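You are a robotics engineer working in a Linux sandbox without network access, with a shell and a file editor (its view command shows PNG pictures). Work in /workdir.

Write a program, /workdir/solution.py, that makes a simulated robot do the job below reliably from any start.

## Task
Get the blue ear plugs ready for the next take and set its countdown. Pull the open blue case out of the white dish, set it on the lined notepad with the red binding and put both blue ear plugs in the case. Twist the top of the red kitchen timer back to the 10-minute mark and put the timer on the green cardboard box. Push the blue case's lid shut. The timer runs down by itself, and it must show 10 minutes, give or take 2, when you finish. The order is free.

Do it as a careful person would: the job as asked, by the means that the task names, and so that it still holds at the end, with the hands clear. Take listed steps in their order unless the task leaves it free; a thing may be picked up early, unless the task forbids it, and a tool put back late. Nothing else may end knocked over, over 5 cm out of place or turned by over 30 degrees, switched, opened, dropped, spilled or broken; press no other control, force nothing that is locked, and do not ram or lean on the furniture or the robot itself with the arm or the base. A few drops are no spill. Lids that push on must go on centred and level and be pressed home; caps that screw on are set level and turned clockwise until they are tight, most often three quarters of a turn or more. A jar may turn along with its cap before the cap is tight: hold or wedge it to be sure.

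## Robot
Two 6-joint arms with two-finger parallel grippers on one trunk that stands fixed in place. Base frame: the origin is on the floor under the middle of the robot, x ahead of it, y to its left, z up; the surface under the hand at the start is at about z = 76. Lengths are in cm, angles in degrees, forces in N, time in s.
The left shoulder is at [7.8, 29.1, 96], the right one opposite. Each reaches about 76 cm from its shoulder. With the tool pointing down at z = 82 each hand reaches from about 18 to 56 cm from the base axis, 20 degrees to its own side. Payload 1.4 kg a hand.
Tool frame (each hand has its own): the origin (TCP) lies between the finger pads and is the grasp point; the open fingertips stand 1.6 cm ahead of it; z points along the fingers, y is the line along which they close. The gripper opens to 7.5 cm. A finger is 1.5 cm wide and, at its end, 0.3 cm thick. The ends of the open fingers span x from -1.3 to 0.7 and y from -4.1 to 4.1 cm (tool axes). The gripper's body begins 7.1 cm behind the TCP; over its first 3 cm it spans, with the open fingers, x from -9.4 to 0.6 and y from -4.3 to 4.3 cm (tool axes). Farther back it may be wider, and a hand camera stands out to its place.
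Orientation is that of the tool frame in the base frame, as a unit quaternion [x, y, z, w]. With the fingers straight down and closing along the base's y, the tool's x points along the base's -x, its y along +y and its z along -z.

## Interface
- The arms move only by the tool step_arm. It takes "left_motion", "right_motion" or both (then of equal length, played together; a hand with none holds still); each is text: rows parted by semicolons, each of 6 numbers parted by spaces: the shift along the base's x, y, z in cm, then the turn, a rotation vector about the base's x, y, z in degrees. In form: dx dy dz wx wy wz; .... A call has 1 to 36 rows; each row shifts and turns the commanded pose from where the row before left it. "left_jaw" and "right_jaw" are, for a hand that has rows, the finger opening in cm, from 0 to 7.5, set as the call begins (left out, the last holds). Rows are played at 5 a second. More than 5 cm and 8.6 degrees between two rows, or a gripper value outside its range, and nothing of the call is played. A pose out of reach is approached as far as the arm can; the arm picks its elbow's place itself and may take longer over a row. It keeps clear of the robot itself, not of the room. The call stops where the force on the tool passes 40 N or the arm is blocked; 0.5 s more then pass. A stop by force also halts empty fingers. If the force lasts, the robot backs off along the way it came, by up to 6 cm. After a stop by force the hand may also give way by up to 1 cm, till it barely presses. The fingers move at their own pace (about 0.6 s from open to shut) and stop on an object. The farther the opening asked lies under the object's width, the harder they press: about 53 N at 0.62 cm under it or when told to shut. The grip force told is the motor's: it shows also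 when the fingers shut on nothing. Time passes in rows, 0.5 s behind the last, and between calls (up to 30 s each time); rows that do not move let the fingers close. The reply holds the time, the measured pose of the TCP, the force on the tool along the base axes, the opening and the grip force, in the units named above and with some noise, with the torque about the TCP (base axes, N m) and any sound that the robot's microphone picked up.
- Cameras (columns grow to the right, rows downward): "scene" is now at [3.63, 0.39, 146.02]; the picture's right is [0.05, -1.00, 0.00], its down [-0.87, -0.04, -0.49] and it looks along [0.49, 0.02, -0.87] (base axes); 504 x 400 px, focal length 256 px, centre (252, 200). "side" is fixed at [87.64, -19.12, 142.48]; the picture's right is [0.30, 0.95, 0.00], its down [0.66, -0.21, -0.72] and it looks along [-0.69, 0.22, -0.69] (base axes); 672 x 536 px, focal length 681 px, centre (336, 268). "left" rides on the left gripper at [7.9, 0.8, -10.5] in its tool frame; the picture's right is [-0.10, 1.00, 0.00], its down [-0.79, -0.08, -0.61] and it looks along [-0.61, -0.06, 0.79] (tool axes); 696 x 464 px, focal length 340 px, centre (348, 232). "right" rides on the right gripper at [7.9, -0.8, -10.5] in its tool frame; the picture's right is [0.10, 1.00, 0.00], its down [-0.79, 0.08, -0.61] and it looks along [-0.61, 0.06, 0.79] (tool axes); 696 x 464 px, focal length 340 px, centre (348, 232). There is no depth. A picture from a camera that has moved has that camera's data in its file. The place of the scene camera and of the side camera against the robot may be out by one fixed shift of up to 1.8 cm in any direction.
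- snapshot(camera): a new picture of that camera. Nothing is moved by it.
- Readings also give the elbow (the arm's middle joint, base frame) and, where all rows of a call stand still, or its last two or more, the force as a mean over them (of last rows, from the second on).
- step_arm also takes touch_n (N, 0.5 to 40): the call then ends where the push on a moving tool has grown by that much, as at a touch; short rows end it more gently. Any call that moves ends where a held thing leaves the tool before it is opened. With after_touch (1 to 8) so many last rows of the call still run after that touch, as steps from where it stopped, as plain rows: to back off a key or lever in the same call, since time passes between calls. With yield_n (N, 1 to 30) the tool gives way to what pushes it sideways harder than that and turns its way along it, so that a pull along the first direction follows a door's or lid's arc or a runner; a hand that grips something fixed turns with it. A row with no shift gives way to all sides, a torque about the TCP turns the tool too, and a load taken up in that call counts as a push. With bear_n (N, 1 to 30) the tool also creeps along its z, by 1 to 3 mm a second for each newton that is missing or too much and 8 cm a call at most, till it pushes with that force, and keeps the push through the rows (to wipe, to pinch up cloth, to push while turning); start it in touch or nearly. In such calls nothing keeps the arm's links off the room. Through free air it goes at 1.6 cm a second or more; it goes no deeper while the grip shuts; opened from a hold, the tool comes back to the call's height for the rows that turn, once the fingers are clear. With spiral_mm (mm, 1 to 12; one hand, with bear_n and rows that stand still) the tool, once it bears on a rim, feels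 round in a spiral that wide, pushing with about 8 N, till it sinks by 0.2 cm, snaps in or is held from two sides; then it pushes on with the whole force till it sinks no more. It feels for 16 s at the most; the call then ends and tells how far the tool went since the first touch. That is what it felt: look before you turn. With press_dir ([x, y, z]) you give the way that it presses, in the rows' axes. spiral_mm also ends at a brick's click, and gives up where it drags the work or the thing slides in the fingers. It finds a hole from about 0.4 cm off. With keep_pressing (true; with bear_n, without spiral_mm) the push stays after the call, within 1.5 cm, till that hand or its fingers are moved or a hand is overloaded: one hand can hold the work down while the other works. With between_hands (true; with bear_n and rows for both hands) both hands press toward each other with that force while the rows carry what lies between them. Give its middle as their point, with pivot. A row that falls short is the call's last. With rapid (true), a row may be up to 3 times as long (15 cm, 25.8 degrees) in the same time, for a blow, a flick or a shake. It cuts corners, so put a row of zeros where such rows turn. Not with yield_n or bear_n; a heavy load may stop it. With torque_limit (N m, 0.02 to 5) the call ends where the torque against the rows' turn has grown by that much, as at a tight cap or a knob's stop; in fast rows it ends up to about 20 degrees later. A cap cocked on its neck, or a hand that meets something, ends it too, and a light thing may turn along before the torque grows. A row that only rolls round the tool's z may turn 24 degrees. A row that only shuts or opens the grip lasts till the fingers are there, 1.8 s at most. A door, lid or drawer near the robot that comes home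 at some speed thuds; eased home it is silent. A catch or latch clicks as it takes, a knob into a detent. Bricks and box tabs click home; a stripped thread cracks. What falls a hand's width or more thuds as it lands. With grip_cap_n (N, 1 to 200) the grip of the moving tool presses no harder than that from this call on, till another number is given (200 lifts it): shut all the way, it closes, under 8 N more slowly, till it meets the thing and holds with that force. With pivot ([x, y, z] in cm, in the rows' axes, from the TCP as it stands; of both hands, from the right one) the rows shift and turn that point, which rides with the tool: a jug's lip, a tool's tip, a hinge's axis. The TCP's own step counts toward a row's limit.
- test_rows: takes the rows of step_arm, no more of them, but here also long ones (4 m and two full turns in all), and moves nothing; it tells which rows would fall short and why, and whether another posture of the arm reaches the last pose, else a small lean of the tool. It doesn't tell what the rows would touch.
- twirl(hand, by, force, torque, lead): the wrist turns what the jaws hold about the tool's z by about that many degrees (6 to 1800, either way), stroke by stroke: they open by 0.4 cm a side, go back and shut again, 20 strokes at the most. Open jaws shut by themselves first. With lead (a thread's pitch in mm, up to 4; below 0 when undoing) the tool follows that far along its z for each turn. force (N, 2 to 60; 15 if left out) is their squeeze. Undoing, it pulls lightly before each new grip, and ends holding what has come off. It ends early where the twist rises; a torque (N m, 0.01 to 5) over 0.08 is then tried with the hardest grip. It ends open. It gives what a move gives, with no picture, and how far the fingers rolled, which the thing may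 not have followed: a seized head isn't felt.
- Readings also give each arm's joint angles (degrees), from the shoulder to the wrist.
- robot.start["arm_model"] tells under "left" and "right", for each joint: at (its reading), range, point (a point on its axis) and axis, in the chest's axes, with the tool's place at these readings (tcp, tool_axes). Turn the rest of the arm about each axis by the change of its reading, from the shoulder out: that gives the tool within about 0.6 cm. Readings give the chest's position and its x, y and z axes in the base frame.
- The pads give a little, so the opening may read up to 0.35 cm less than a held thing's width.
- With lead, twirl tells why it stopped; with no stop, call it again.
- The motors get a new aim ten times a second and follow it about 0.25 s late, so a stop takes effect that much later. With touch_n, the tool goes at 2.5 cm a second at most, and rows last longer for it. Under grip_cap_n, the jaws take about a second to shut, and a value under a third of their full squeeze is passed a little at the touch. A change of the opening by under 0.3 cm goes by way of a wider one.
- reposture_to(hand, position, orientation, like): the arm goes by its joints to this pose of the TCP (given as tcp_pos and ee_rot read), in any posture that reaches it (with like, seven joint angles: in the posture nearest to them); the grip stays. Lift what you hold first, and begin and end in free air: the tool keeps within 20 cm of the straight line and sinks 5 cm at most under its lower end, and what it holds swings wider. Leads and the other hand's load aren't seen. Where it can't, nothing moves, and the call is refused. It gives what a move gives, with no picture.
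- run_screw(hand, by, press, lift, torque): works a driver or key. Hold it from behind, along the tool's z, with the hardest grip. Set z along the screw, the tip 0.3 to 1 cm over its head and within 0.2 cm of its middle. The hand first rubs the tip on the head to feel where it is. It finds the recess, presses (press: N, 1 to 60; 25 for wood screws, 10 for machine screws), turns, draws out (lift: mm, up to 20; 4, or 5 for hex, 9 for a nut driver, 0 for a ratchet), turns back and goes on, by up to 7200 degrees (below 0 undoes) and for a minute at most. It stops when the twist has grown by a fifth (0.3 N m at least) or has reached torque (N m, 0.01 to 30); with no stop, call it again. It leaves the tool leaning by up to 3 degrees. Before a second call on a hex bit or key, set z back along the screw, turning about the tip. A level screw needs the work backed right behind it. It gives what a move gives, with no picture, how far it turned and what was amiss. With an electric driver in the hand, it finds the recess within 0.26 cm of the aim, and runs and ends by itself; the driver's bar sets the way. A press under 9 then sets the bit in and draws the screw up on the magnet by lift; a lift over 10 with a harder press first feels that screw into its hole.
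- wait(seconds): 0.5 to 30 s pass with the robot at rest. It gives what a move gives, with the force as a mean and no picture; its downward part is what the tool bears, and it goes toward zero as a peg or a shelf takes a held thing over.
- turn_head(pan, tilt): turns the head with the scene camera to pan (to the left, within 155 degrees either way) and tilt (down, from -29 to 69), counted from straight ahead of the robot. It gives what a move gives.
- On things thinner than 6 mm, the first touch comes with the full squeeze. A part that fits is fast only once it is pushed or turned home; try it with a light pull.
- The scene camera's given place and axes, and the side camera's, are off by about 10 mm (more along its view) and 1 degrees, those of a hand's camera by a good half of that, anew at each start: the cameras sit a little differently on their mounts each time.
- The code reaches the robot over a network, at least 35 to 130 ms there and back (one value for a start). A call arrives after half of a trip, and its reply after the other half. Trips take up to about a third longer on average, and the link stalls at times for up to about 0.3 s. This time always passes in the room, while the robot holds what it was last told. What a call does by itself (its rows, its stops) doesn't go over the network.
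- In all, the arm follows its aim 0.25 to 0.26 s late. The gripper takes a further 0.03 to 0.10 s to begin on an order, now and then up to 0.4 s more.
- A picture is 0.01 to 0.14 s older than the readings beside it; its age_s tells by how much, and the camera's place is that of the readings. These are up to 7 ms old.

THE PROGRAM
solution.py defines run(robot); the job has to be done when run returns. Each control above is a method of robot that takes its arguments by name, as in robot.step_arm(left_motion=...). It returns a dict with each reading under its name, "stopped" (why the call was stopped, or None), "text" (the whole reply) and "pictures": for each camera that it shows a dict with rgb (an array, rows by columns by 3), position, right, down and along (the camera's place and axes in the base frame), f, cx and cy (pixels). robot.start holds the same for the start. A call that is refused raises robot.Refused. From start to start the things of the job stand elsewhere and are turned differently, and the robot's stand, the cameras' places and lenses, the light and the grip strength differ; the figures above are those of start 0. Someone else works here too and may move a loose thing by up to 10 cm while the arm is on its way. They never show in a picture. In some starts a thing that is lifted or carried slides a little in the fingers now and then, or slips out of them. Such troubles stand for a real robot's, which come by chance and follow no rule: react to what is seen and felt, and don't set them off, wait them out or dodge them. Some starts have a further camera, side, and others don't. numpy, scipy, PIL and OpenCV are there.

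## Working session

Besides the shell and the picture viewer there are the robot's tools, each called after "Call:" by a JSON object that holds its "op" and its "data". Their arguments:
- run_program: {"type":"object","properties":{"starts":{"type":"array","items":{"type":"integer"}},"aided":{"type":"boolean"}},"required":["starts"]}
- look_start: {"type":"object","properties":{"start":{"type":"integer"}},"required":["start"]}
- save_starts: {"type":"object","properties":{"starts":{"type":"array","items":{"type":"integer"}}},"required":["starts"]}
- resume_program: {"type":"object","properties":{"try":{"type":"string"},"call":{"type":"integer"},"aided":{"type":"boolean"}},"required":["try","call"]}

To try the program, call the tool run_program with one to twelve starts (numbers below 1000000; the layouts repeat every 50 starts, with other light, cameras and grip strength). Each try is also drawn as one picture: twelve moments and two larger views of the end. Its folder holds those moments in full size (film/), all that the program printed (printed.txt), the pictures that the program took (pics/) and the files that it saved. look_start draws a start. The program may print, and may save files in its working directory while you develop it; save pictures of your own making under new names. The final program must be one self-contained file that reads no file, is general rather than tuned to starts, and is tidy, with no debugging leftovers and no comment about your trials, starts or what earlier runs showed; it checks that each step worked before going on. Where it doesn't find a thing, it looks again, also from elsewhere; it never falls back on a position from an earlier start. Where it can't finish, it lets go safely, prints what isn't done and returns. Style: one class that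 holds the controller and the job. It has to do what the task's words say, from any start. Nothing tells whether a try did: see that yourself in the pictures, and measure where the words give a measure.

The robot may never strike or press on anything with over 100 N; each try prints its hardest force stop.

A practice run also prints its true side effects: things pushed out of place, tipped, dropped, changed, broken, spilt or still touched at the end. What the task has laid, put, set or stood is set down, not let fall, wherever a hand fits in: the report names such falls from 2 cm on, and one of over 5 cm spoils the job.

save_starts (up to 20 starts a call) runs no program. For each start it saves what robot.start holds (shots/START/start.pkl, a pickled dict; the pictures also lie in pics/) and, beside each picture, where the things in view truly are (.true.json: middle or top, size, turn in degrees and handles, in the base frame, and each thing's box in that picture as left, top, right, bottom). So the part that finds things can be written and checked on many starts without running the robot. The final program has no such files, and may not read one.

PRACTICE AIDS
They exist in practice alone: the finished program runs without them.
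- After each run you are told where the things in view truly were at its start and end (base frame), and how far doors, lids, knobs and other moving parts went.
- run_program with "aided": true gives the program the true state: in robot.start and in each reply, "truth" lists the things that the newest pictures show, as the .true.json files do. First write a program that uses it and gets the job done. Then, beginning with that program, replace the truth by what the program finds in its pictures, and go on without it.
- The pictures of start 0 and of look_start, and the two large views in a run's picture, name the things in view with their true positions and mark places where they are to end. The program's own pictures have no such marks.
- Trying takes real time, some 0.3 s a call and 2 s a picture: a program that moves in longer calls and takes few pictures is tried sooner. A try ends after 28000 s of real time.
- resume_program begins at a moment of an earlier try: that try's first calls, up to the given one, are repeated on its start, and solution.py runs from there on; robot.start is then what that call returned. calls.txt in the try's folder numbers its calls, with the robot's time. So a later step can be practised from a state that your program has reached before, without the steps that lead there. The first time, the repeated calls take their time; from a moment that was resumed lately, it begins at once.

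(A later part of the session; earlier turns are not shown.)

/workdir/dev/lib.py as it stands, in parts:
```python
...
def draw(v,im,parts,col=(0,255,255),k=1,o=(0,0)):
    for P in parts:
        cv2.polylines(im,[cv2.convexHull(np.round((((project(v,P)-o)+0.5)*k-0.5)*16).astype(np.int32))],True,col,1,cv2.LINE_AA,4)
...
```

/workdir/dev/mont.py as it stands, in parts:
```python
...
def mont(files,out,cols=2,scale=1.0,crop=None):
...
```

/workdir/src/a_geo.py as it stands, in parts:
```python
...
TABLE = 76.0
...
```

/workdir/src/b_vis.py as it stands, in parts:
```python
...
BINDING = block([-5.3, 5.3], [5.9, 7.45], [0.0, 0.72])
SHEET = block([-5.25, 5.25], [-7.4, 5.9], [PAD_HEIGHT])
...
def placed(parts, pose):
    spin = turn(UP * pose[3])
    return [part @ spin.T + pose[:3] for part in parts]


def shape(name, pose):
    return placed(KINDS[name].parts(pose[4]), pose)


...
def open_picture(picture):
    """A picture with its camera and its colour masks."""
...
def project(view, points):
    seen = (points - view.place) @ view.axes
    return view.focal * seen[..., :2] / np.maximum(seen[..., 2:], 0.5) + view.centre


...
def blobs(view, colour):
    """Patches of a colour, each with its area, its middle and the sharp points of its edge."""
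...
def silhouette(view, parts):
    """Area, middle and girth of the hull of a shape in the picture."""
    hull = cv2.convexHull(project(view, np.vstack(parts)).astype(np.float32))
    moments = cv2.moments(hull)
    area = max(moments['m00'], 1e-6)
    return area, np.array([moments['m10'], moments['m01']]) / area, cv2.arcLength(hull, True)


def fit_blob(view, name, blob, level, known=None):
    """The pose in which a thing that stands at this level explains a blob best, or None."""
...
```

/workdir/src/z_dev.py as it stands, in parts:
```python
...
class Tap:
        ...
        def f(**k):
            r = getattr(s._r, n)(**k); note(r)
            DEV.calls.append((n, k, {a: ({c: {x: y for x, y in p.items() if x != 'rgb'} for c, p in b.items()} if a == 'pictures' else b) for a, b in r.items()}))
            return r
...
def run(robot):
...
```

```bash
cd /workdir; cut -c1-230 runs/006_start25/out.txt
```

```text
#2 t=3.1 l [29.89 27.79 99.66] y-5 l7 e [ 0.12 -0.14  0.12] F [3.0, -1.9, 2.3] gap 7.49 0.0  
#2 t=3.1 r [ 30.02 -27.79  99.59] y5 l7 e [0.25 0.12 0.05] F [2.1, -0.2, 0.7] gap 7.49 0.0  
   #5 look scene not(1) box(0) tim(0) cas(1) 0.2s
   #6 look left box(1) 0.2s
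   #7 look right tim(0) cas(3) 0.2s
      EST notepad [35.53  4.95 76.   -6.48  0.  ] | box [ 57.12 -10.07  76.    96.22   0.  ] | timer [ 36.55 -14.98  76.    -0.69   0.  ] | dish [0. 0. 0. 0. 0.] | case [ 50.59   9.5   76.8  177.69 119.72]
#8 t=7.2 l [28.49  9.34 95.26] y-30 l-0 e [-0.1   0.4   0.25] F [-1.8, 2.2, -0.9] gap 7.49 0.1  
   #9 look left box(1) 0.1s
#10 t=9.8 l [35.16 10.98 90.33] y-90 l0 e [-0.14  0.02  0.34] F [-0.3, -0.8, 0.9] gap 7.49 0.1  
   #11 look left box(0) dis(0) cas(4) 0.2s
#12 t=14.3 l [30.65  1.28 90.12] y40 l0 e [0.14 0.19 0.12] F [-2.4, 2.7, -1.0] gap 7.49 0.1  
   #13 look left box(1) tim(2) dis(1) cas(4) 0.2s
#14 t=16.8 l [36.4   9.12 89.8 ] y0 l24 e [-0.2  -0.38 -0.21] F [3.0, -3.0, 0.3] gap 7.49 0.0  
   #15 look left box(2) dis(1) cas(4) 0.3s
      EST case [ 49.79   9.56  76.79 181.46 120.12]
#16 t=18.6 l [44.42 11.76 88.09] y-20 l25 e [-0.55  0.19  0.08] F [-4.4, 1.4, 0.0] gap 7.49 0.0  
   #17 look left box(3) dis(0) cas(3) 0.2s
      EST case [ 49.9    9.55  76.78 180.92 119.71]
#18 t=20.1 l [45.17 11.44 83.56] y-20 l30 e [ 0.19 -0.09  0.54] F [-0.1, -0.4, 1.9] gap 7.49 0.0  
   #19 look left cas(5) 0.2s
      EST case [ 49.91   9.56  76.78 180.51 120.04]
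#20 t=22.4 l [47.36 14.53 85.19] y-60 l25 e [-0.24 -0.13  0.18] F [-4.6, 1.1, 0.1] gap 7.49 0.1  
   #21 look left box(1) tim(1) dis(1) cas(2) 0.3s
      EST case [ 50.04   9.55  76.78 180.67 122.15]
#22 t=24.4 l [50.56 15.26 85.34] y-90 l20 e [-0.04 -0.22  0.32] F [-6.9, 1.4, -1.2] gap 7.49 0.1  
   #23 look left box(1) cas(2) 0.2s
      EST case [ 50.13   9.5   76.78 180.59 121.67]
#24 t=26.3 l [48.93 12.1  85.58] y-60 l24 e [-0.14  0.03 -0.46] F [10.3, -2.4, 0.3] gap 7.49 0.0  
   #25 look left box(2) tim(0) cas(2) 0.2s
      EST case [ 50.11   9.5   76.78 180.72 122.22]
#26 t=29.2 l [46.52  8.81 86.53] y10 l25 e [-0.1   0.08 -0.5 ] F [-1.0, 1.4, -1.2] gap 7.49 0.2  
   #27 look left box(1) dis(1) cas(4) 0.2s
      EST case [ 50.16   9.58  76.78 180.72 121.19]
#28 t=31.6 l [35.23 12.12 87.85] y-29 l-0 e [ 0.23  0.12 -0.17] F [3.1, -1.7, -1.4] gap 4.51 0.0  
#29 t=33.2 l [21.23  7.47 84.78] y-30 l-1 e [ 0.28 -0.41 -0.25] F [2.3, -3.5, -0.3] gap 4.51 0.1  
   #30 look left cas(0) 0.2s
   plug [ 21.63   7.76  76.02 -14.07   4.53] [21.8, 7.4, 76.6] -17.0 7
#31 t=34.8 l [21.61  7.36 80.22] y-30 l0 e [ 0.24 -0.28  0.43] F [-1.4, 0.0, 1.8] gap 4.51 0.0  
   #32 look left cas(7) 0.1s
   plug [ 21.74   7.86  76.04 -12.97   3.51] [21.8, 7.4, 76.6] -17.0 7
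#33 t=36.7 l [21.51  8.39 79.51] y-58 l5 e [ 0.16  0.11 -0.29] F [3.2, -3.9, -2.9] gap 4.51 0.1  {'left hand out of reach, approached as far as the arm can': "row 5 (row 5: the arm would meet the robot's body; short by 0.1 cm and 
   #34 look left box(6) 0.1s
   plug [ 21.75   7.52  75.99 351.51   5.7 ] [21.8, 7.4, 76.6] -17.0 7
#35 t=37.8 l [21.73  8.25 79.63] y-58 l6 e [ 0.21  0.04 -0.21] F [1.2, -1.5, -0.6] gap 4.51 0.0  {'left hand out of reach, approached as far as the arm can': "row 1 (row 1: the arm would meet the robot's body; short by 0.2 cm and 
   #36 look left box(4) 0.1s
   plug [21.74  7.54 75.99 -8.64  5.73] [21.8, 7.4, 76.6] -17.0 7
#37 t=38.9 l [21.68  8.33 79.58] y-58 l6 e [ 0.21  0.04 -0.21] F [1.6, -1.7, -1.2] gap 4.51 0.2  {'left hand out of reach, approached as far as the arm can': "row 1 (row 1: the arm would meet the robot's body; short by 0.3 cm and 
   #38 look left box(0) 0.1s
   plug [21.76  7.53 75.96 -8.45  6.14] [21.8, 7.4, 76.6] -17.0 7
#39 t=40.1 l [21.68  8.34 79.58] y-58 l6 e [ 0.21  0.04 -0.21] F [1.8, -2.0, -1.6] gap 4.51 0.1  {'left hand out of reach, approached as far as the arm can': "row 1 (row 1: the arm would meet the robot's body; short by 0.3 cm and 
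   #40 look left box(0) 0.1s
   plug [21.75  7.56 75.98 -9.11  5.21] [21.8, 7.4, 76.6] -17.0 7
#41 t=42.1 l [20.6   8.1  84.59] y-31 l-1 e [-0.32  0.17 -0.43] F [-1.3, -0.3, -2.6] gap 4.51 0.1  
   #42 look left cas(1) 0.1s
   plug [ 21.88   7.8   76.01 -13.77   3.27] [21.8, 7.4, 76.6] -17.0 7
#43 t=43.6 l [24.54  4.77 85.26] y-31 l0 e [-0.08  0.05  0.26] F [-3.8, 3.0, 0.2] gap 4.51 0.1  
   #44 look left dis(1) cas(2) 0.2s
   plug [25.67  4.51 75.97 11.15  4.94] [25.5, 4.2, 76.6] 6.0 7
#45 t=45.1 l [25.07  4.11 80.2 ] y-31 l0 e [ 0.   -0.35  0.41] F [-0.9, -1.3, 2.5] gap 4.51 0.1  
   #46 look left cas(2) 0.2s
   plug [25.64  4.5  76.02 10.43  1.68] [25.5, 4.2, 76.6] 6.0 7
#47 t=47.5 l [25.31  5.32 79.42] y-75 l9 e [ 0.08  0.12 -0.38] F [2.2, -2.8, -1.3] gap 4.51 0.1  
   #48 look left box(2) 0.1s
   plug [25.55  4.22 75.9  18.84  5.98] [25.5, 4.2, 76.6] 6.0 7
#49 t=49.9 l [25.74  4.66 79.97] y-115 l1 e [0.03 0.01 0.18] F [-1.1, 2.9, 0.4] gap 4.51 0.1  
   #50 look left tim(3) 0.1s
   plug [25.56  4.54 76.07 10.51  1.94] [25.5, 4.2, 76.6] 6.0 7
#51 t=54.3 l [24.92  4.   79.65] y14 l-0 e [-0.08 -0.07 -0.15] F [0.0, -0.3, -0.2] gap 4.51 0.1  
   #52 look left  0.1s
#53 t=56.6 l [24.01  4.88 79.24] y-18 l20 e [ 0.05  0.09 -0.27] F [1.7, -1.4, -1.8] gap 4.51 0.2  {'left hand out of reach, approached as far as the arm can': "row 7 (row 7: the arm would meet the robot's body; short by 0.3 cm and
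   #54 look left  0.1s
#55 t=58.5 l [24.7   4.75 85.11] y-31 l1 e [0.08 0.04 0.13] F [-2.4, 1.3, 0.2] gap 4.51 0.0  
   #56 look left dis(0) cas(2) 0.2s
   plug [25.72  4.62 76.04 10.43  3.51] [25.5, 4.2, 76.6] 6.0 7
#57 t=61.1 l [29.74 28.78 99.52] y-6 l7 e [ 0.11  0.01 -0.2 ] F [3.0, -0.7, 2.4] gap 7.49 0.1  
#58 t=62.7 r [ 26.03 -20.62  95.31] y29 l0 e [-0.01  0.02  0.31] F [1.0, 0.0, 1.0] gap 7.49 0.1  
   #59 look right box(4) tim(2) 0.1s
      EST timer [ 36.29 -14.58  75.99  -1.56   0.  ]
#60 t=65.1 r [ 35.14 -20.6   90.1 ] y80 l-0 e [-0.25 -0.06  0.1 ] F [-6.2, -2.2, -0.5] gap 7.49 0.0  
   #61 look right box(1) tim(1) cas(2) 0.3s
      EST timer [ 36.18 -14.63  75.99  -1.67   0.  ]
#62 t=68.9 r [ 30.86 -12.63  90.02] y-20 l4 e [ 0.07 -0.05  0.02] F [2.4, 0.4, -0.9] gap 7.49 0.0  
   #63 look right tim(1) cas(2) 0.2s
      EST timer [ 36.16 -14.63  75.99  -1.44   0.  ]
#64 t=71.1 r [ 28.5  -16.04  86.07] y10 l19 e [-0.06 -0.02  0.05] F [2.7, 1.6, 0.3] gap 7.49 0.1  
   #65 look right box(1) tim(1) 0.2s
      EST timer [ 36.17 -14.63  75.98  -1.56   0.  ]
#66 t=72.8 r [ 27.65 -16.    83.32] y10 l38 e [0.09 0.19 0.28] F [3.2, 1.6, 0.1] gap 7.49 0.1  
   #67 look right tim(1) cas(4) 0.2s
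      EST timer [ 36.13 -14.62  75.99  -1.55   0.  ]
#68 t=73.9 r [ 27.52 -16.01  83.37] y11 l37 e [0.08 0.18 0.27] F [2.7, 1.3, -0.7] gap 7.49 0.0  {'right hand out of reach, approached as far as the arm can': "row 1 (row 1: the arm would meet the robot's body; short by 3.9 cm and 
   #69 look right tim(1) cas(3) 0.2s
      EST timer [ 36.11 -14.65  75.99  -1.51   0.  ]
#70 t=75.4 r [ 31.51 -15.33  81.71] y10 l23 e [0.   0.18 0.19] F [-4.7, -2.6, 0.4] gap 7.49 0.0  
   #71 look right tim(2) 0.2s
      EST timer [ 36.1  -14.63  75.99  -1.35   0.  ]
#72 t=76.7 r [ 34.38 -14.99  81.9 ] y10 l23 e [-0.08 -0.01  0.38] F [-1.9, -0.3, 0.8] gap 7.49 0.1  
   #73 look right box(1) tim(1) cas(1) 0.2s
      EST timer [ 36.09 -14.64  76.    -1.28   0.  ]
#74 t=78.0 r [ 33.92 -15.26  84.53] y10 l22 e [-0.54 -0.27 -0.49] F [-1.2, -1.3, -3.1] gap 7.49 0.0  
   #75 look right box(1) tim(1) cas(1) 0.2s
      EST timer [ 36.08 -14.63  75.99  -1.34   0.  ]
#76 t=80.4 r [ 33.23 -18.36  85.09] y50 l23 e [0.01 0.11 0.08] F [2.5, 2.2, 0.0] gap 7.49 0.0  
   #77 look right tim(0) cas(1) 0.2s
      EST timer [ 36.09 -14.63  75.99  -1.45   0.  ]
#78 t=84.1 r [ 32.33 -11.46  85.16] y-39 l22 e [-0.26 -0.05  0.13] F [-2.0, -2.4, -0.6] gap 7.49 0.0  
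   #79 look right box(1) tim(0) 0.2s
      EST timer [ 36.09 -14.63  75.99  -1.5    0.  ]
      EST notepad [35.22  5.23 76.   -6.55  0.  ] | box [56.65 -9.66 76.   95.63  0.  ] | timer [ 36.09 -14.63  75.99  -1.5    0.  ] | dish [50.22  9.78 76.03 -3.13  0.  ] | case [ 50.28   9.81  76.78 180.3  119.26]
      TRUE notepad [35.1, 4.5, 76.3] -7.0 0  | box [56.2, -10.2, 77.3] 95.0 0  | timer [36.0, -15.0, 77.7] -90.0 0  | dish [50.0, 9.0, 77.2] -90.0 0  | case [50.0, 9.0, 77.6] -90.0 0 
[-0.38  0.77 -0.18  1.96  0.73 -0.23 -0.05  0.76  0.72 -0.26 -1.83 -0.02  0.62  0.49  0.12 -0.27 -0.48  0.01 -0.   -0.02 -0.   -0.02 -0.01] [ 0.4   0.42 -0.53  1.02 -0.83  0.71 -0.2   0.27  0.23 -0.44 -0.31 -0.15  0.4  -0.16  0.16
```

```bash
cd /workdir; grep -h "out of reach" runs/006_*/out.txt | cut -c1-40,130-420; for s in 3 22; do grep -v "^#" runs/006_start$s/out.txt | cut -c1-260; done
```

```text
#49 t=53.7 l [21.9  16.19 79.75] y-95 l5hed as far as the arm can': "row 4 (row 4: the arm would meet the robot's body; short by 0.1 cm and 6.0 degrees)"}
#53 t=59.2 l [20.49 15.76 79.81] y-12 l1ched as far as the arm can': "row 5 (row 5: the arm would meet the robot's body; short by 0.1 cm and 3.0 degrees)"}
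#68 t=75.5 r [ 25.83 -11.73  83.09] y10 hed as far as the arm can': "row 1 (row 1: the arm would meet the robot's body; short by 3.5 cm and 5.0 degrees)"}
#33 t=36.7 l [21.51  8.39 79.51] y-58 l5ched as far as the arm can': "row 5 (row 5: the arm would meet the robot's body; short by 0.1 cm and 8.0 degrees)"}
#35 t=37.8 l [21.73  8.25 79.63] y-58 l6ched as far as the arm can': "row 1 (row 1: the arm would meet the robot's body; short by 0.2 cm and 7.0 degrees)"}
#37 t=38.9 l [21.68  8.33 79.58] y-58 l6ched as far as the arm can': "row 1 (row 1: the arm would meet the robot's body; short by 0.3 cm and 7.0 degrees)"}
#39 t=40.1 l [21.68  8.34 79.58] y-58 l6ched as far as the arm can': "row 1 (row 1: the arm would meet the robot's body; short by 0.3 cm and 7.0 degrees)"}
#53 t=56.6 l [24.01  4.88 79.24] y-18 l2ached as far as the arm can': "row 7 (row 7: the arm would meet the robot's body; short by 0.3 cm and 6.0 degrees)"}
#68 t=73.9 r [ 27.52 -16.01  83.37] y11 ched as far as the arm can': "row 1 (row 1: the arm would meet the robot's body; short by 3.9 cm and 5.0 degrees)"}
#53 t=60.8 l [27.36 -7.13 79.42] y-21 l2ached as far as the arm can': "row 7 (row 7: the arm would meet the robot's body; short by 0.3 cm and 5.0 degrees)"}
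   #5 look scene not(0) box(0) tim(0) cas(1) 0.1s
   #6 look left cas(3) 0.1s
   #7 look right cas(4) 0.2s
      EST notepad [ 41.3    2.96  76.   272.45   0.  ] | box [67.1  -6.59 76.   95.68  0.  ] | timer [41.74 -9.39 76.   -1.29  0.  ] | dish [0. 0. 0. 0. 0.] | case [ 56.07  14.38  76.8  180.45 121.25]
   #9 look left box(2) dis(1) cas(6) 0.2s
   #11 look left box(2) tim(1) 0.1s
   #13 look left tim(3) dis(3) cas(2) 0.2s
   #15 look left box(6) dis(7) cas(4) 0.2s
      EST case [ 54.55  14.34  76.78 181.68 119.84]
   #17 look left box(1) dis(1) cas(2) 0.2s
      EST case [ 54.64  14.32  76.78 181.3  120.29]
   #19 look left dis(2) cas(2) 0.2s
      EST case [ 54.65  14.35  76.77 180.67 120.08]
   #21 look left box(0) tim(1) cas(4) 0.2s
      EST case [ 54.59  14.26  76.78 180.66 122.29]
   #23 look left cas(2) 0.2s
      EST case [ 54.59  14.25  76.78 180.61 121.58]
   #25 look left box(1) tim(1) cas(4) 0.3s
      EST case [ 54.58  14.3   76.78 180.68 122.06]
   #27 look left box(0) dis(1) cas(3) 0.2s
      EST case [ 54.6   14.33  76.78 180.66 120.48]
   #30 look left  0.1s
   plug [ 34.81  22.24  76.   272.69   4.3 ] [35.6, 22.0, 76.5] -85.0 19
   #32 look left  0.1s
   plug [ 34.78  22.3   76.01 271.86   4.21] [35.6, 22.0, 76.5] -85.0 19
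   #34 look left cas(2) 0.1s
   plug [ 34.88  22.31  76.06 276.31   2.63] [35.6, 22.0, 76.5] -85.0 19
   #36 look left  0.0s
   plug [ 34.75  22.28  76.05 281.42   3.79] [35.6, 22.0, 76.5] -85.0 19
   #38 look left  0.1s
   plug [ 34.98  22.33  75.85 269.88   4.46] [35.6, 22.0, 76.5] -85.0 19
   #40 look left box(0) tim(2) cas(4) 0.2s
   plug [ 34.94  22.33  76.02 266.31   0.82] [35.6, 22.0, 76.5] -85.0 19
   #42 look left  0.1s
   plug [ 34.79  22.23  76.01 272.47   4.11] [35.6, 22.0, 76.5] -85.0 19
   #44 look left  0.1s
   plug [ 28.37  -7.62  76.04 353.38   3.75] [28.7, -7.5, 76.6] -10.0 7
   #46 look left  0.1s
   plug [28.45 -7.6  76.08 -6.2   2.25] [28.7, -7.5, 76.6] -10.0 7
   #48 look left tim(2) 0.1s
   plug [28.24 -7.86 75.94  6.53  9.48] [28.7, -7.5, 76.6] -10.0 7
   #50 look left  0.1s
   plug [28.14 -7.66 75.89 -4.37  1.95] [28.7, -7.5, 76.6] -10.0 7
   #52 look left  0.0s
   plug [ 28.46  -7.32  76.07 -11.45   2.26] [28.7, -7.5, 76.6] -10.0 7
   #54 look left tim(0) 0.1s
   plug [28.42 -7.64 75.97 -4.95  1.32] [28.7, -7.5, 76.6] -10.0 7
   #56 look left  0.1s
   plug [28.48 -7.43 76.02 -6.96  2.12] [28.7, -7.5, 76.6] -10.0 7
   #59 look right tim(0) cas(4) 0.1s
      EST timer [ 40.6  -10.05  76.     1.53   0.  ]
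   #61 look right box(1) tim(0) 0.2s
      EST timer [ 40.57 -10.06  75.99   1.27   0.  ]
   #63 look right tim(1) cas(3) 0.2s
      EST timer [ 40.56 -10.05  75.99   1.14   0.  ]
   #65 look right box(1) tim(1) 0.1s
      EST timer [ 40.55 -10.04  75.98   1.09   0.  ]
   #67 look right tim(1) cas(3) 0.2s
      EST timer [ 40.51 -10.03  75.99   1.08   0.  ]
   #69 look right tim(4) cas(4) 0.2s
      EST timer [ 40.46 -10.06  75.99   1.14   0.  ]
   #71 look right tim(1) 0.1s
      EST timer [ 40.44 -10.08  75.99   1.03   0.  ]
   #73 look right box(0) tim(1) cas(1) 0.2s
      EST timer [ 40.48 -10.04  75.99   1.14   0.  ]
   #75 look right box(1) tim(1) cas(1) 0.3s
      EST timer [ 40.49 -10.03  75.99   1.11   0.  ]
   #77 look right box(1) tim(0) cas(1) 0.2s
      EST timer [ 40.58 -10.02  75.99   1.16   0.  ]
   #79 look right tim(0) 0.1s
      EST timer [ 40.57 -10.03  75.98   1.05   0.  ]
      EST notepad [ 39.97   2.56  76.   273.3    0.  ] | box [66.29 -6.63 75.99 97.1   0.  ] | timer [ 40.57 -10.03  75.98   1.05   0.  ] | dish [54.58 14.42 76.03 -3.81  0.  ] | case [ 54.6   14.42  76.79 180.22 119.91]
      TRUE notepad [40.1, 2.4, 76.3] -87.0 0  | box [66.4, -6.9, 77.3] -84.0 0  | timer [41.0, -10.0, 77.7] -90.0 0  | dish [55.0, 14.0, 77.2] -90.0 0  | case [55.0, 14.0, 77.6] -90.0 0 
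[-0.3   0.39 -0.1   4.62  3.12  1.5   0.42  1.15  0.83  0.13 -1.4   0.14  0.93 -0.64 -0.25 -0.24 -0.49 -0.    0.01  0.    0.01  0.01 -0.  ] [ 0.58 -0.09  0.32  0.46 -0.33  0.73 -0.29  0.88 -0.07 -0.71 -0.52  0.04 -0.01 -0.45  0.04 -0.31 -0.4   0.01  0.03  0.01
   #5 look scene not(2) box(0) tim(0) dis(0) cas(1) 0.1s
   #6 look left  0.1s
   #7 look right tim(2) cas(3) 0.2s
      EST notepad [ 36.35   5.71  76.   178.08   0.  ] | box [ 51.52 -15.57  76.    11.84   0.  ] | timer [ 35.7  -10.63  76.    -2.76   0.  ] | dish [50.77 13.74 76.    1.7   0.  ] | case [ 50.61  13.79  76.8  177.86 120.07]
   #9 look left  0.1s
   #11 look left dis(4) cas(2) 0.1s
   #13 look left box(2) tim(5) dis(4) cas(1) 0.2s
   #15 look left box(2) dis(5) cas(2) 0.2s
      EST case [ 49.03  13.59  76.79 180.39 120.65]
   #17 look left box(1) dis(1) cas(1) 0.2s
      EST case [ 49.16  13.55  76.78 180.04 120.37]
   #19 look left box(4) cas(2) 0.1s
      EST case [ 49.23  13.57  76.78 179.47 120.59]
   #21 look left tim(2) cas(2) 0.2s
      EST case [ 49.15  13.61  76.79 179.41 122.22]
   #23 look left box(1) cas(1) 0.1s
      EST case [ 49.17  13.59  76.79 179.27 122.58]
   #25 look left tim(1) cas(6) 0.2s
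      EST case [ 49.13  13.59  76.79 179.25 122.49]
   #27 look left dis(1) cas(3) 0.2s
      EST case [ 49.12  13.66  76.79 179.17 120.87]
   #30 look left cas(0) 0.2s
   plug [ 33.97  25.94  76.01 129.96   1.75] [35.0, 26.0, 76.6] 130.0 7
   #32 look left  0.1s
   plug [ 33.85  26.    76.06 129.65   0.62] [35.0, 26.0, 76.6] 130.0 7
   #34 look left  0.1s
   plug [ 33.76  25.92  76.08 126.35  -0.77] [35.0, 26.0, 76.6] 130.0 7
   #36 look left cas(6) 0.1s
   plug [ 33.86  25.85  75.91 123.73   1.33] [35.0, 26.0, 76.6] 130.0 7
   #38 look left cas(14) 0.1s
   plug [ 34.02  26.05  76.   133.56   2.35] [35.0, 26.0, 76.6] 130.0 7
   #40 look left box(4) tim(2) cas(2) 0.2s
   plug [ 34.01  26.06  76.11 130.59  -2.04] [35.0, 26.0, 76.6] 130.0 7
   #42 look left tim(1) cas(3) 0.2s
   plug [ 33.99  26.01  76.   129.62   1.7 ] [35.0, 26.0, 76.6] 130.0 7
   #44 look left  0.1s
   plug [ 21.03  15.36  75.99 171.1    1.86] [22.1, 15.2, 76.6] 173.0 7
   #46 look left  0.1s
   plug [ 20.99  15.43  76.06 171.12   0.79] [22.1, 15.2, 76.6] 173.0 7
   #48 look left  0.1s
   plug [ 20.86  15.11  75.97 166.4    0.71] [22.1, 15.2, 76.6] 173.0 7
   #50 look left box(1) 0.1s
   plug [ 20.83  15.02  75.87 164.08   3.5 ] [22.1, 15.2, 76.6] 173.0 7
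   #52 look left  0.1s
   plug [ 21.06  15.48  76.1  173.48  -0.26] [22.1, 15.2, 76.6] 173.0 7
   #54 look left tim(2) 0.1s
   #56 look left  0.1s
   plug [ 21.03  15.38  76.   171.03   2.06] [22.1, 15.2, 76.6] 173.0 7
   #59 look right box(2) tim(1) 0.2s
      EST timer [ 34.68 -10.26  75.97  -1.52   0.  ]
   #61 look right box(4) tim(1) 0.2s
      EST timer [ 34.55 -10.34  75.97  -1.72   0.  ]
   #63 look right box(0) tim(1) cas(3) 0.2s
      EST timer [ 34.58 -10.34  75.97  -1.52   0.  ]
   #65 look right box(1) tim(1) 0.1s
      EST timer [ 34.54 -10.35  75.96  -1.56   0.  ]
   #67 look right not(4) tim(1) cas(3) 0.2s
      EST timer [ 34.57 -10.3   75.96  -1.57   0.  ]
   #69 look right not(3) tim(1) cas(2) 0.2s
      EST timer [ 34.56 -10.3   75.96  -1.66   0.  ]
   #71 look right tim(1) 0.2s
      EST timer [ 34.54 -10.33  75.97  -1.5    0.  ]
   #73 look right not(4) tim(0) cas(1) 0.3s
      EST timer [ 34.53 -10.3   75.96  -1.5    0.  ]
   #75 look right box(1) tim(1) cas(1) 0.2s
      EST timer [ 34.54 -10.3   75.96  -1.31   0.  ]
   #77 look right box(1) tim(0) cas(1) 0.2s
      EST timer [ 34.57 -10.32  75.96  -1.32   0.  ]
   #79 look right box(1) tim(1) 0.2s
      EST timer [ 34.57 -10.31  75.95  -1.21   0.  ]
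      EST notepad [ 35.08   5.83  76.04 178.26   0.  ] | box [ 49.98 -14.96  76.03  12.27   0.  ] | timer [ 34.57 -10.31  75.95  -1.21   0.  ] | dish [49.06 13.74 75.99  5.34  0.  ] | case [ 49.04  13.74  76.78 178.7  119.11]
      TRUE notepad [36.3, 6.3, 76.3] 179.0 0  | box [51.3, -14.4, 77.3] -167.0 0  | timer [36.0, -10.0, 77.7] -90.0 0  | dish [50.0, 14.0, 77.2] -90.0 0  | case [50.0, 14.0, 77.6] -91.0 0 
[ 0.84  0.67  0.43  3.5   2.55  2.57 -0.04 -0.39 -0.09 -0.69 -1.88 -0.12  0.78 -0.21  0.07 -0.49 -0.54 -0.    0.    0.    0.    0.01 -0.  ] [-0.16 -0.    0.1   2.64  2.31  0.55 -0.26  0.9   0.02 -0.67 -0.39 -0.07 -0.69  0.42 -0.11 -0.04 -0.41 -0.    0.01  0.01
```

```bash
cd /workdir; ls runs/006_start25/pics | head -20; cat dev/mont.py dev/lib.py dev/common.py
```

```text
000_left.json
000_left.png
000_right.json
000_right.png
000_scene.json
000_scene.png
000_side.json
000_side.png
003_left.json
003_left.png
004_right.json
004_right.png
005_scene.json
005_scene.png
006_left.json
006_left.png
007_right.json
007_right.png
009_left.json
009_left.png
import sys,cv2,numpy as np
def mont(files,out,cols=2,scale=1.0,crop=None):
    ims=[]
    for f in files:
        im=cv2.imread(f) if isinstance(f,str) else f
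        if crop: im=im[crop[1]:crop[3],crop[0]:crop[2]]
        im=cv2.resize(im,None,fx=scale,fy=scale,interpolation=cv2.INTER_CUBIC if scale>1 else cv2.INTER_AREA)
        if isinstance(f,str): cv2.putText(im,f.split('/')[-1][:-4],(3,14),0,0.5,(0,255,255),1)
        ims.append(im)
    H=max(i.shape[0] for i in ims);W=max(i.shape[1] for i in ims)
    ims=[cv2.copyMakeBorder(i,0,H-i.shape[0],0,W-i.shape[1],0) for i in ims]
    while len(ims)%cols: ims.append(ims[0]*0)
    cv2.imwrite(out,np.vstack([np.hstack(ims[i:i+cols]) for i in range(0,len(ims),cols)]))
if __name__=='__main__':
    import argparse
    p=argparse.ArgumentParser();p.add_argument('f',nargs='+');p.add_argument('-c',type=int,default=2);p.add_argument('-s',type=float,default=1);p.add_argument('-k',default=None);p.add_argument('-o',default='/workdir/dev/m.png')
    a=p.parse_args();mont(a.f,a.o,a.c,a.s,[int(v) for v in a.k.split(',')] if a.k else None)
import sys,time,pickle,json,glob
from common import *
from mont import mont
for f in ('a_geo','b_vis'): exec(compile(open(f'/workdir/src/{f}.py').read(),f'/workdir/src/{f}.py','exec'))
np.set_printoptions(precision=2,suppress=True,linewidth=200)
def draw(v,im,parts,col=(0,255,255),k=1,o=(0,0)):
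    for P in parts:
        cv2.polylines(im,[cv2.convexHull(np.round((((project(v,P)-o)+0.5)*k-0.5)*16).astype(np.int32))],True,col,1,cv2.LINE_AA,4)
TN={'notepad':'test log pad','box':'large ear plug box','timer':'kitchen timer','dish':'drying dish','case':'ear plug case','plug':'two-flange ear plug'}
import json,pickle,glob,os,numpy as np
def truth(s):
    T={}
    for f in glob.glob(f'/workdir/shots/{s}/pics/*.true.json'):
        for t in json.load(open(f))['things']:
            k=(t['name'],tuple(t['centre']))
            T[k]=t
    return list(T.values())
def start(s): return pickle.load(open(f'/workdir/shots/{s}/start.pkl','rb'))
```

```bash
cd /workdir/dev; python3 mont.py ../runs/006_start25/pics/0{09,11,13}_left.png ../runs/006_start3/pics/0{09,11,13}_left.png -c 3 -s 0.75
```

```text
[ WARN:0@0.032] global loadsave.cpp:275 findDecoder imread_('../runs/006_start25/pics/011_left.png'): can't open/read file: check file path/integrity
Traceback (most recent call last):
  File "/workdir/dev/mont.py", line 17, in <module>
    a=p.parse_args();mont(a.f,a.o,a.c,a.s,[int(v) for v in a.k.split(',')] if a.k else None)
                     ~~~~^^^^^^^^^^^^^^^^^^^^^^^^^^^^^^^^^^^^^^^^^^^^^^^^^^^^^^^^^^^^^^^^^^^
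  File "/workdir/dev/mont.py", line 7, in mont
    im=cv2.resize(im,None,fx=scale,fy=scale,interpolation=cv2.INTER_CUBIC if scale>1 else cv2.INTER_AREA)
cv2.error: OpenCV(4.12.0) /io/opencv/modules/imgproc/src/resize.cpp:4208: error: (-215:Assertion failed) !ssize.empty() in function 'resize'
```

View /workdir/dev/m.png

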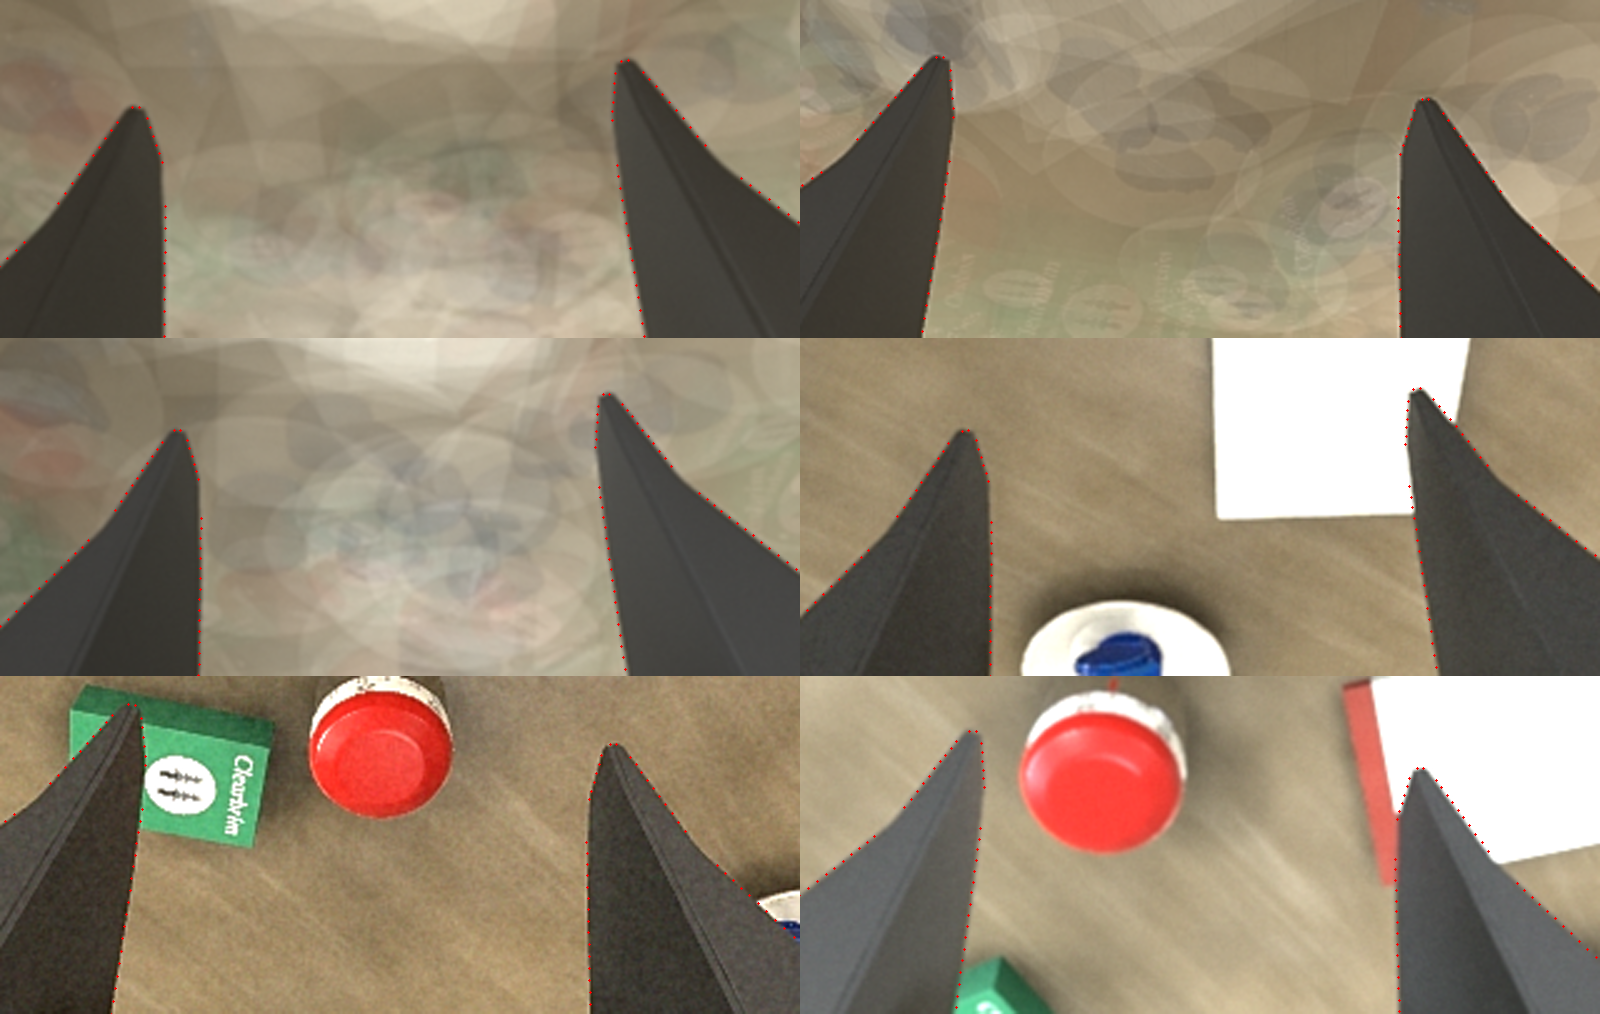

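```bash
cd /workdir; ls runs/006_start25/pics/*.png | xargs -n1 basename | tr '\n' ' '; echo; ls runs/006_start25; head -14 runs/006_start25/calls.txt | cut -c1-150
```

```text
000_left.png 000_right.png 000_scene.png 000_side.png 003_left.png 004_right.png 005_scene.png 006_left.png 007_right.png 009_left.png 012_left.png 014_left.png 017_left.png 019_left.png 021_left.png 024_left.png 026_left.png 028_left.png 031_left.png 034_left.png 037_left.png 039_left.png 041_left.png 043_left.png 046_left.png 048_left.png 050_left.png 052_left.png 055_left.png 057_left.png 060_left.png 062_left.png 064_left.png 068_right.png 070_right.png 073_right.png 075_right.png 077_right.png 080_right.png 082_right.png 084_right.png 086_right.png 089_right.png 091_right.png 
calls.txt
film
film.png
log.pkl
out.txt
pics
printed.txt
solution.py
1 1.3 s turn_head
2 3.1 s step_arm
3 3.2 s snapshot
4 3.9 s snapshot
5 4.4 s snapshot
6 4.7 s snapshot
7 5.0 s snapshot
8 7.2 s step_arm
9 7.3 s snapshot
10 9.8 s step_arm
11 9.9 s snapshot
12 14.3 s step_arm
13 14.4 s snapshot
14 16.8 s step_arm
```

```bash
cd /workdir/dev; cat >> lib.py <<'EOF'

def load(run):
    """log of a run, with files attached to the views"""
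    d=glob.glob(f'/workdir/runs/{run}*')[0] if not run.startswith('/') else run
    if os.path.isdir(f'/workdir/runs/{run}'): d=f'/workdir/runs/{run}'
    L=pickle.load(open(d+'/log.pkl','rb'))
    fs=sorted(f for f in glob.glob(d+'/pics/*.png') if not f.split('/')[-1].startswith('000'))
    snaps=[i for i,c in enumerate(L['calls']) if c[0]=='snapshot']
    fs=fs[len(fs)-len(snaps):]
    L['files']=dict(zip(snaps,fs))
    for v in L['views']: v.file=L['files'][v.n]
    L['by']={v.n:v for v in L['views']}
    return L
def full(v):
    rgb=cv2.imread(v.file)[...,::-1]
    w=open_picture(dict(rgb=rgb,right=v.axes[:,0],down=v.axes[:,1],along=v.axes[:,2],position=v.place,f=v.focal,cx=v.centre[0]+.5,cy=v.centre[1]+.5))
    for k,x in vars(v).items(): setattr(w,k,x)
    w.raw=rgb
    return w
def crop(v,pt,half,k,parts=(),cols=((0,255,255),(0,0,255),(0,255,0),(255,0,255))):
    c=np.round(project(v,np.array(pt,float))).astype(int) if len(pt)==3 else np.array(pt,int)
    im=cv2.copyMakeBorder(cv2.imread(v.file),400,400,400,400,0)
    c=np.clip(c,-100,[790,560]);o=c-half
    im=im[o[1]+400:o[1]+400+2*half,o[0]+400:o[0]+400+2*half]
    im=cv2.resize(im,None,fx=k,fy=k,interpolation=cv2.INTER_CUBIC)
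    for P,col in zip(parts,cols*3): draw(v,im,P,col,k,o)
    cv2.putText(im,'#%d'%v.n,(3,14),0,0.5,(0,255,255),1)
    return im
EOF
cat > t.py <<'EOF'
from lib import *
ims=[]
for r in ('006_start25','006_start3','006_start22'):
    L=load(r)
    for n in (9,11,13):
        v=L['by'][n]; im=cv2.imread(v.file); p=L['state'][L['slots']['notepad'][:5]]
        draw(v,im,placed([BINDING,SHEET],p)); ims.append(im)
mont(ims,'m.png',3,0.8)
EOF
python3 t.py
```

```text
(no output)
```

View /workdir/dev/m.png

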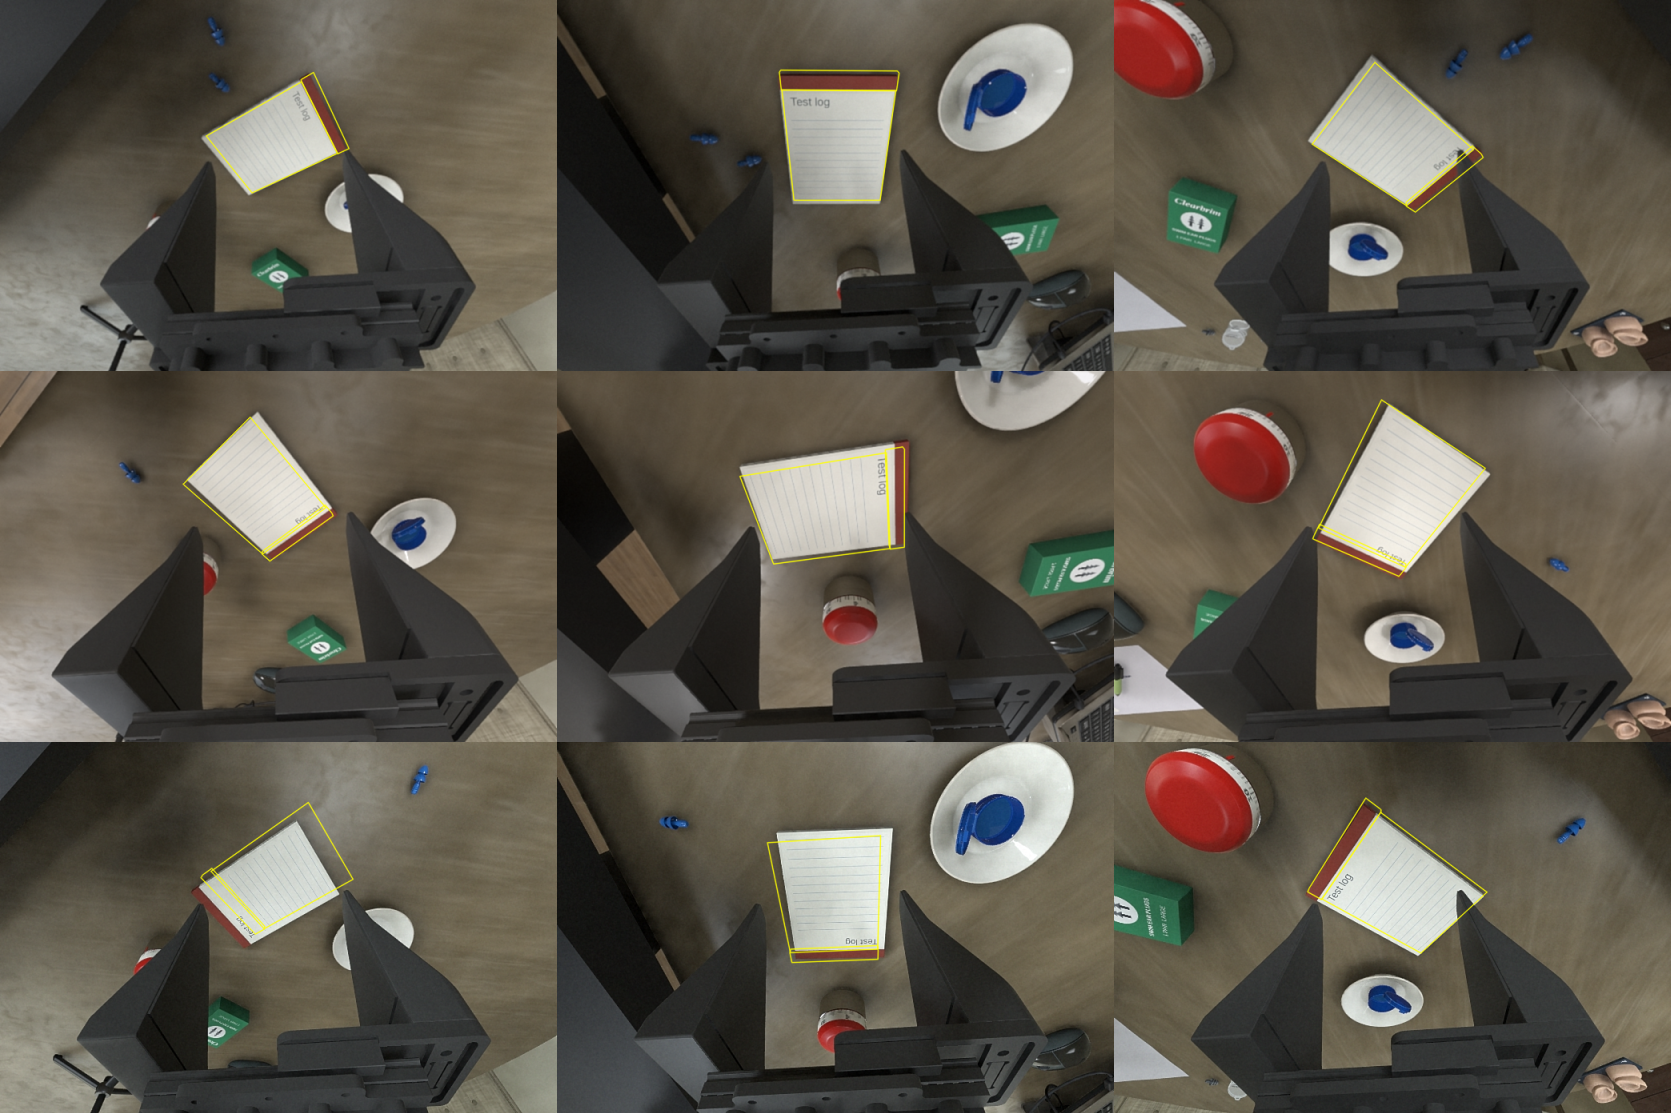

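```bash
cd /workdir/dev; cat > t.py <<'EOF'
from lib import *
ims=[]
for r in ('006_start25','006_start3','006_start22'):
    L=load(r)
    for n in (9,11,13):
        v=full(L['by'][n]); p=L['state'][L['slots']['notepad'][:5]]
        c=placed([BINDING],p)[0].mean(0)
        best=None
        for b in blobs(v,'red'):
            if b.length>6:
                f=fit_blob(v,'notepad',b,TABLE,p)
                if f: print(r,n,f.pose,round(f.share,2),round(f.cover,2)); best=f
                elif b.area>200: print(r,n,'none',b.area,b.middle, silhouette(v,shape('notepad',p)))
        im=crop(v,c,90,3,[shape('notepad',best.pose)] if best else [])
        o=np.round(project(v,c))-90
        for b in blobs(v,'red'):
            for e in b.edge: cv2.circle(im,tuple(int(x) for x in (e-o+.5)*3),1,(0,255,0),-1)
        ims.append(im)
mont(ims,'m.png',3,0.9)
EOF
python3 t.py
```

```text
006_start25 9 [34.94  5.06 75.89 -8.14  0.  ] 0.53 0.45
006_start25 11 [35.1   5.26 75.98 -6.73  0.  ] 0.55 0.52
006_start25 13 [ 35.53   5.41  75.93 344.48   0.  ] 0.32 0.17
006_start25 13 none 10503.0 [50.14 64.13] (2027.389034241438, array([413.08, 223.22]), 255.95156717300415)
006_start3 9 none 544.0 [259.88 259.1 ] (1599.8731025259476, array([371.95, 202.09]), 228.21006989479065)
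006_start3 9 [ 40.6    3.59  75.93 268.22   0.  ] 0.38 0.29
006_start3 11 none 2473.0 [365.   316.29] (2692.6058033490553, array([422.97, 155.96]), 290.73957085609436)
006_start3 11 [ 40.64   3.96  75.88 272.71   0.  ] 0.45 0.41
006_start3 13 [ 40.7    3.77  75.92 267.12   0.  ] 0.34 0.29
006_start3 13 none 10293.0 [158.46 108.91] (2267.0215016196016, array([305.6 , 224.01]), 274.97159242630005)
006_start22 9 [ 35.93   2.58  75.97 178.04   0.  ] 0.29 0.21
006_start22 11 none 1171.0 [347.7  362.24] (1850.6575698459055, array([346.38, 264.66]), 250.4972996711731)
006_start22 11 [ 35.27   5.65  75.96 182.24   0.  ] 0.37 0.34
006_start22 13 [ 35.56   5.82  75.95 178.36   0.  ] 0.57 0.46
006_start22 13 none 12560.0 [104.53  75.03] (3138.132337346906, array([288.42, 132.34]), 317.09739112854004)
```

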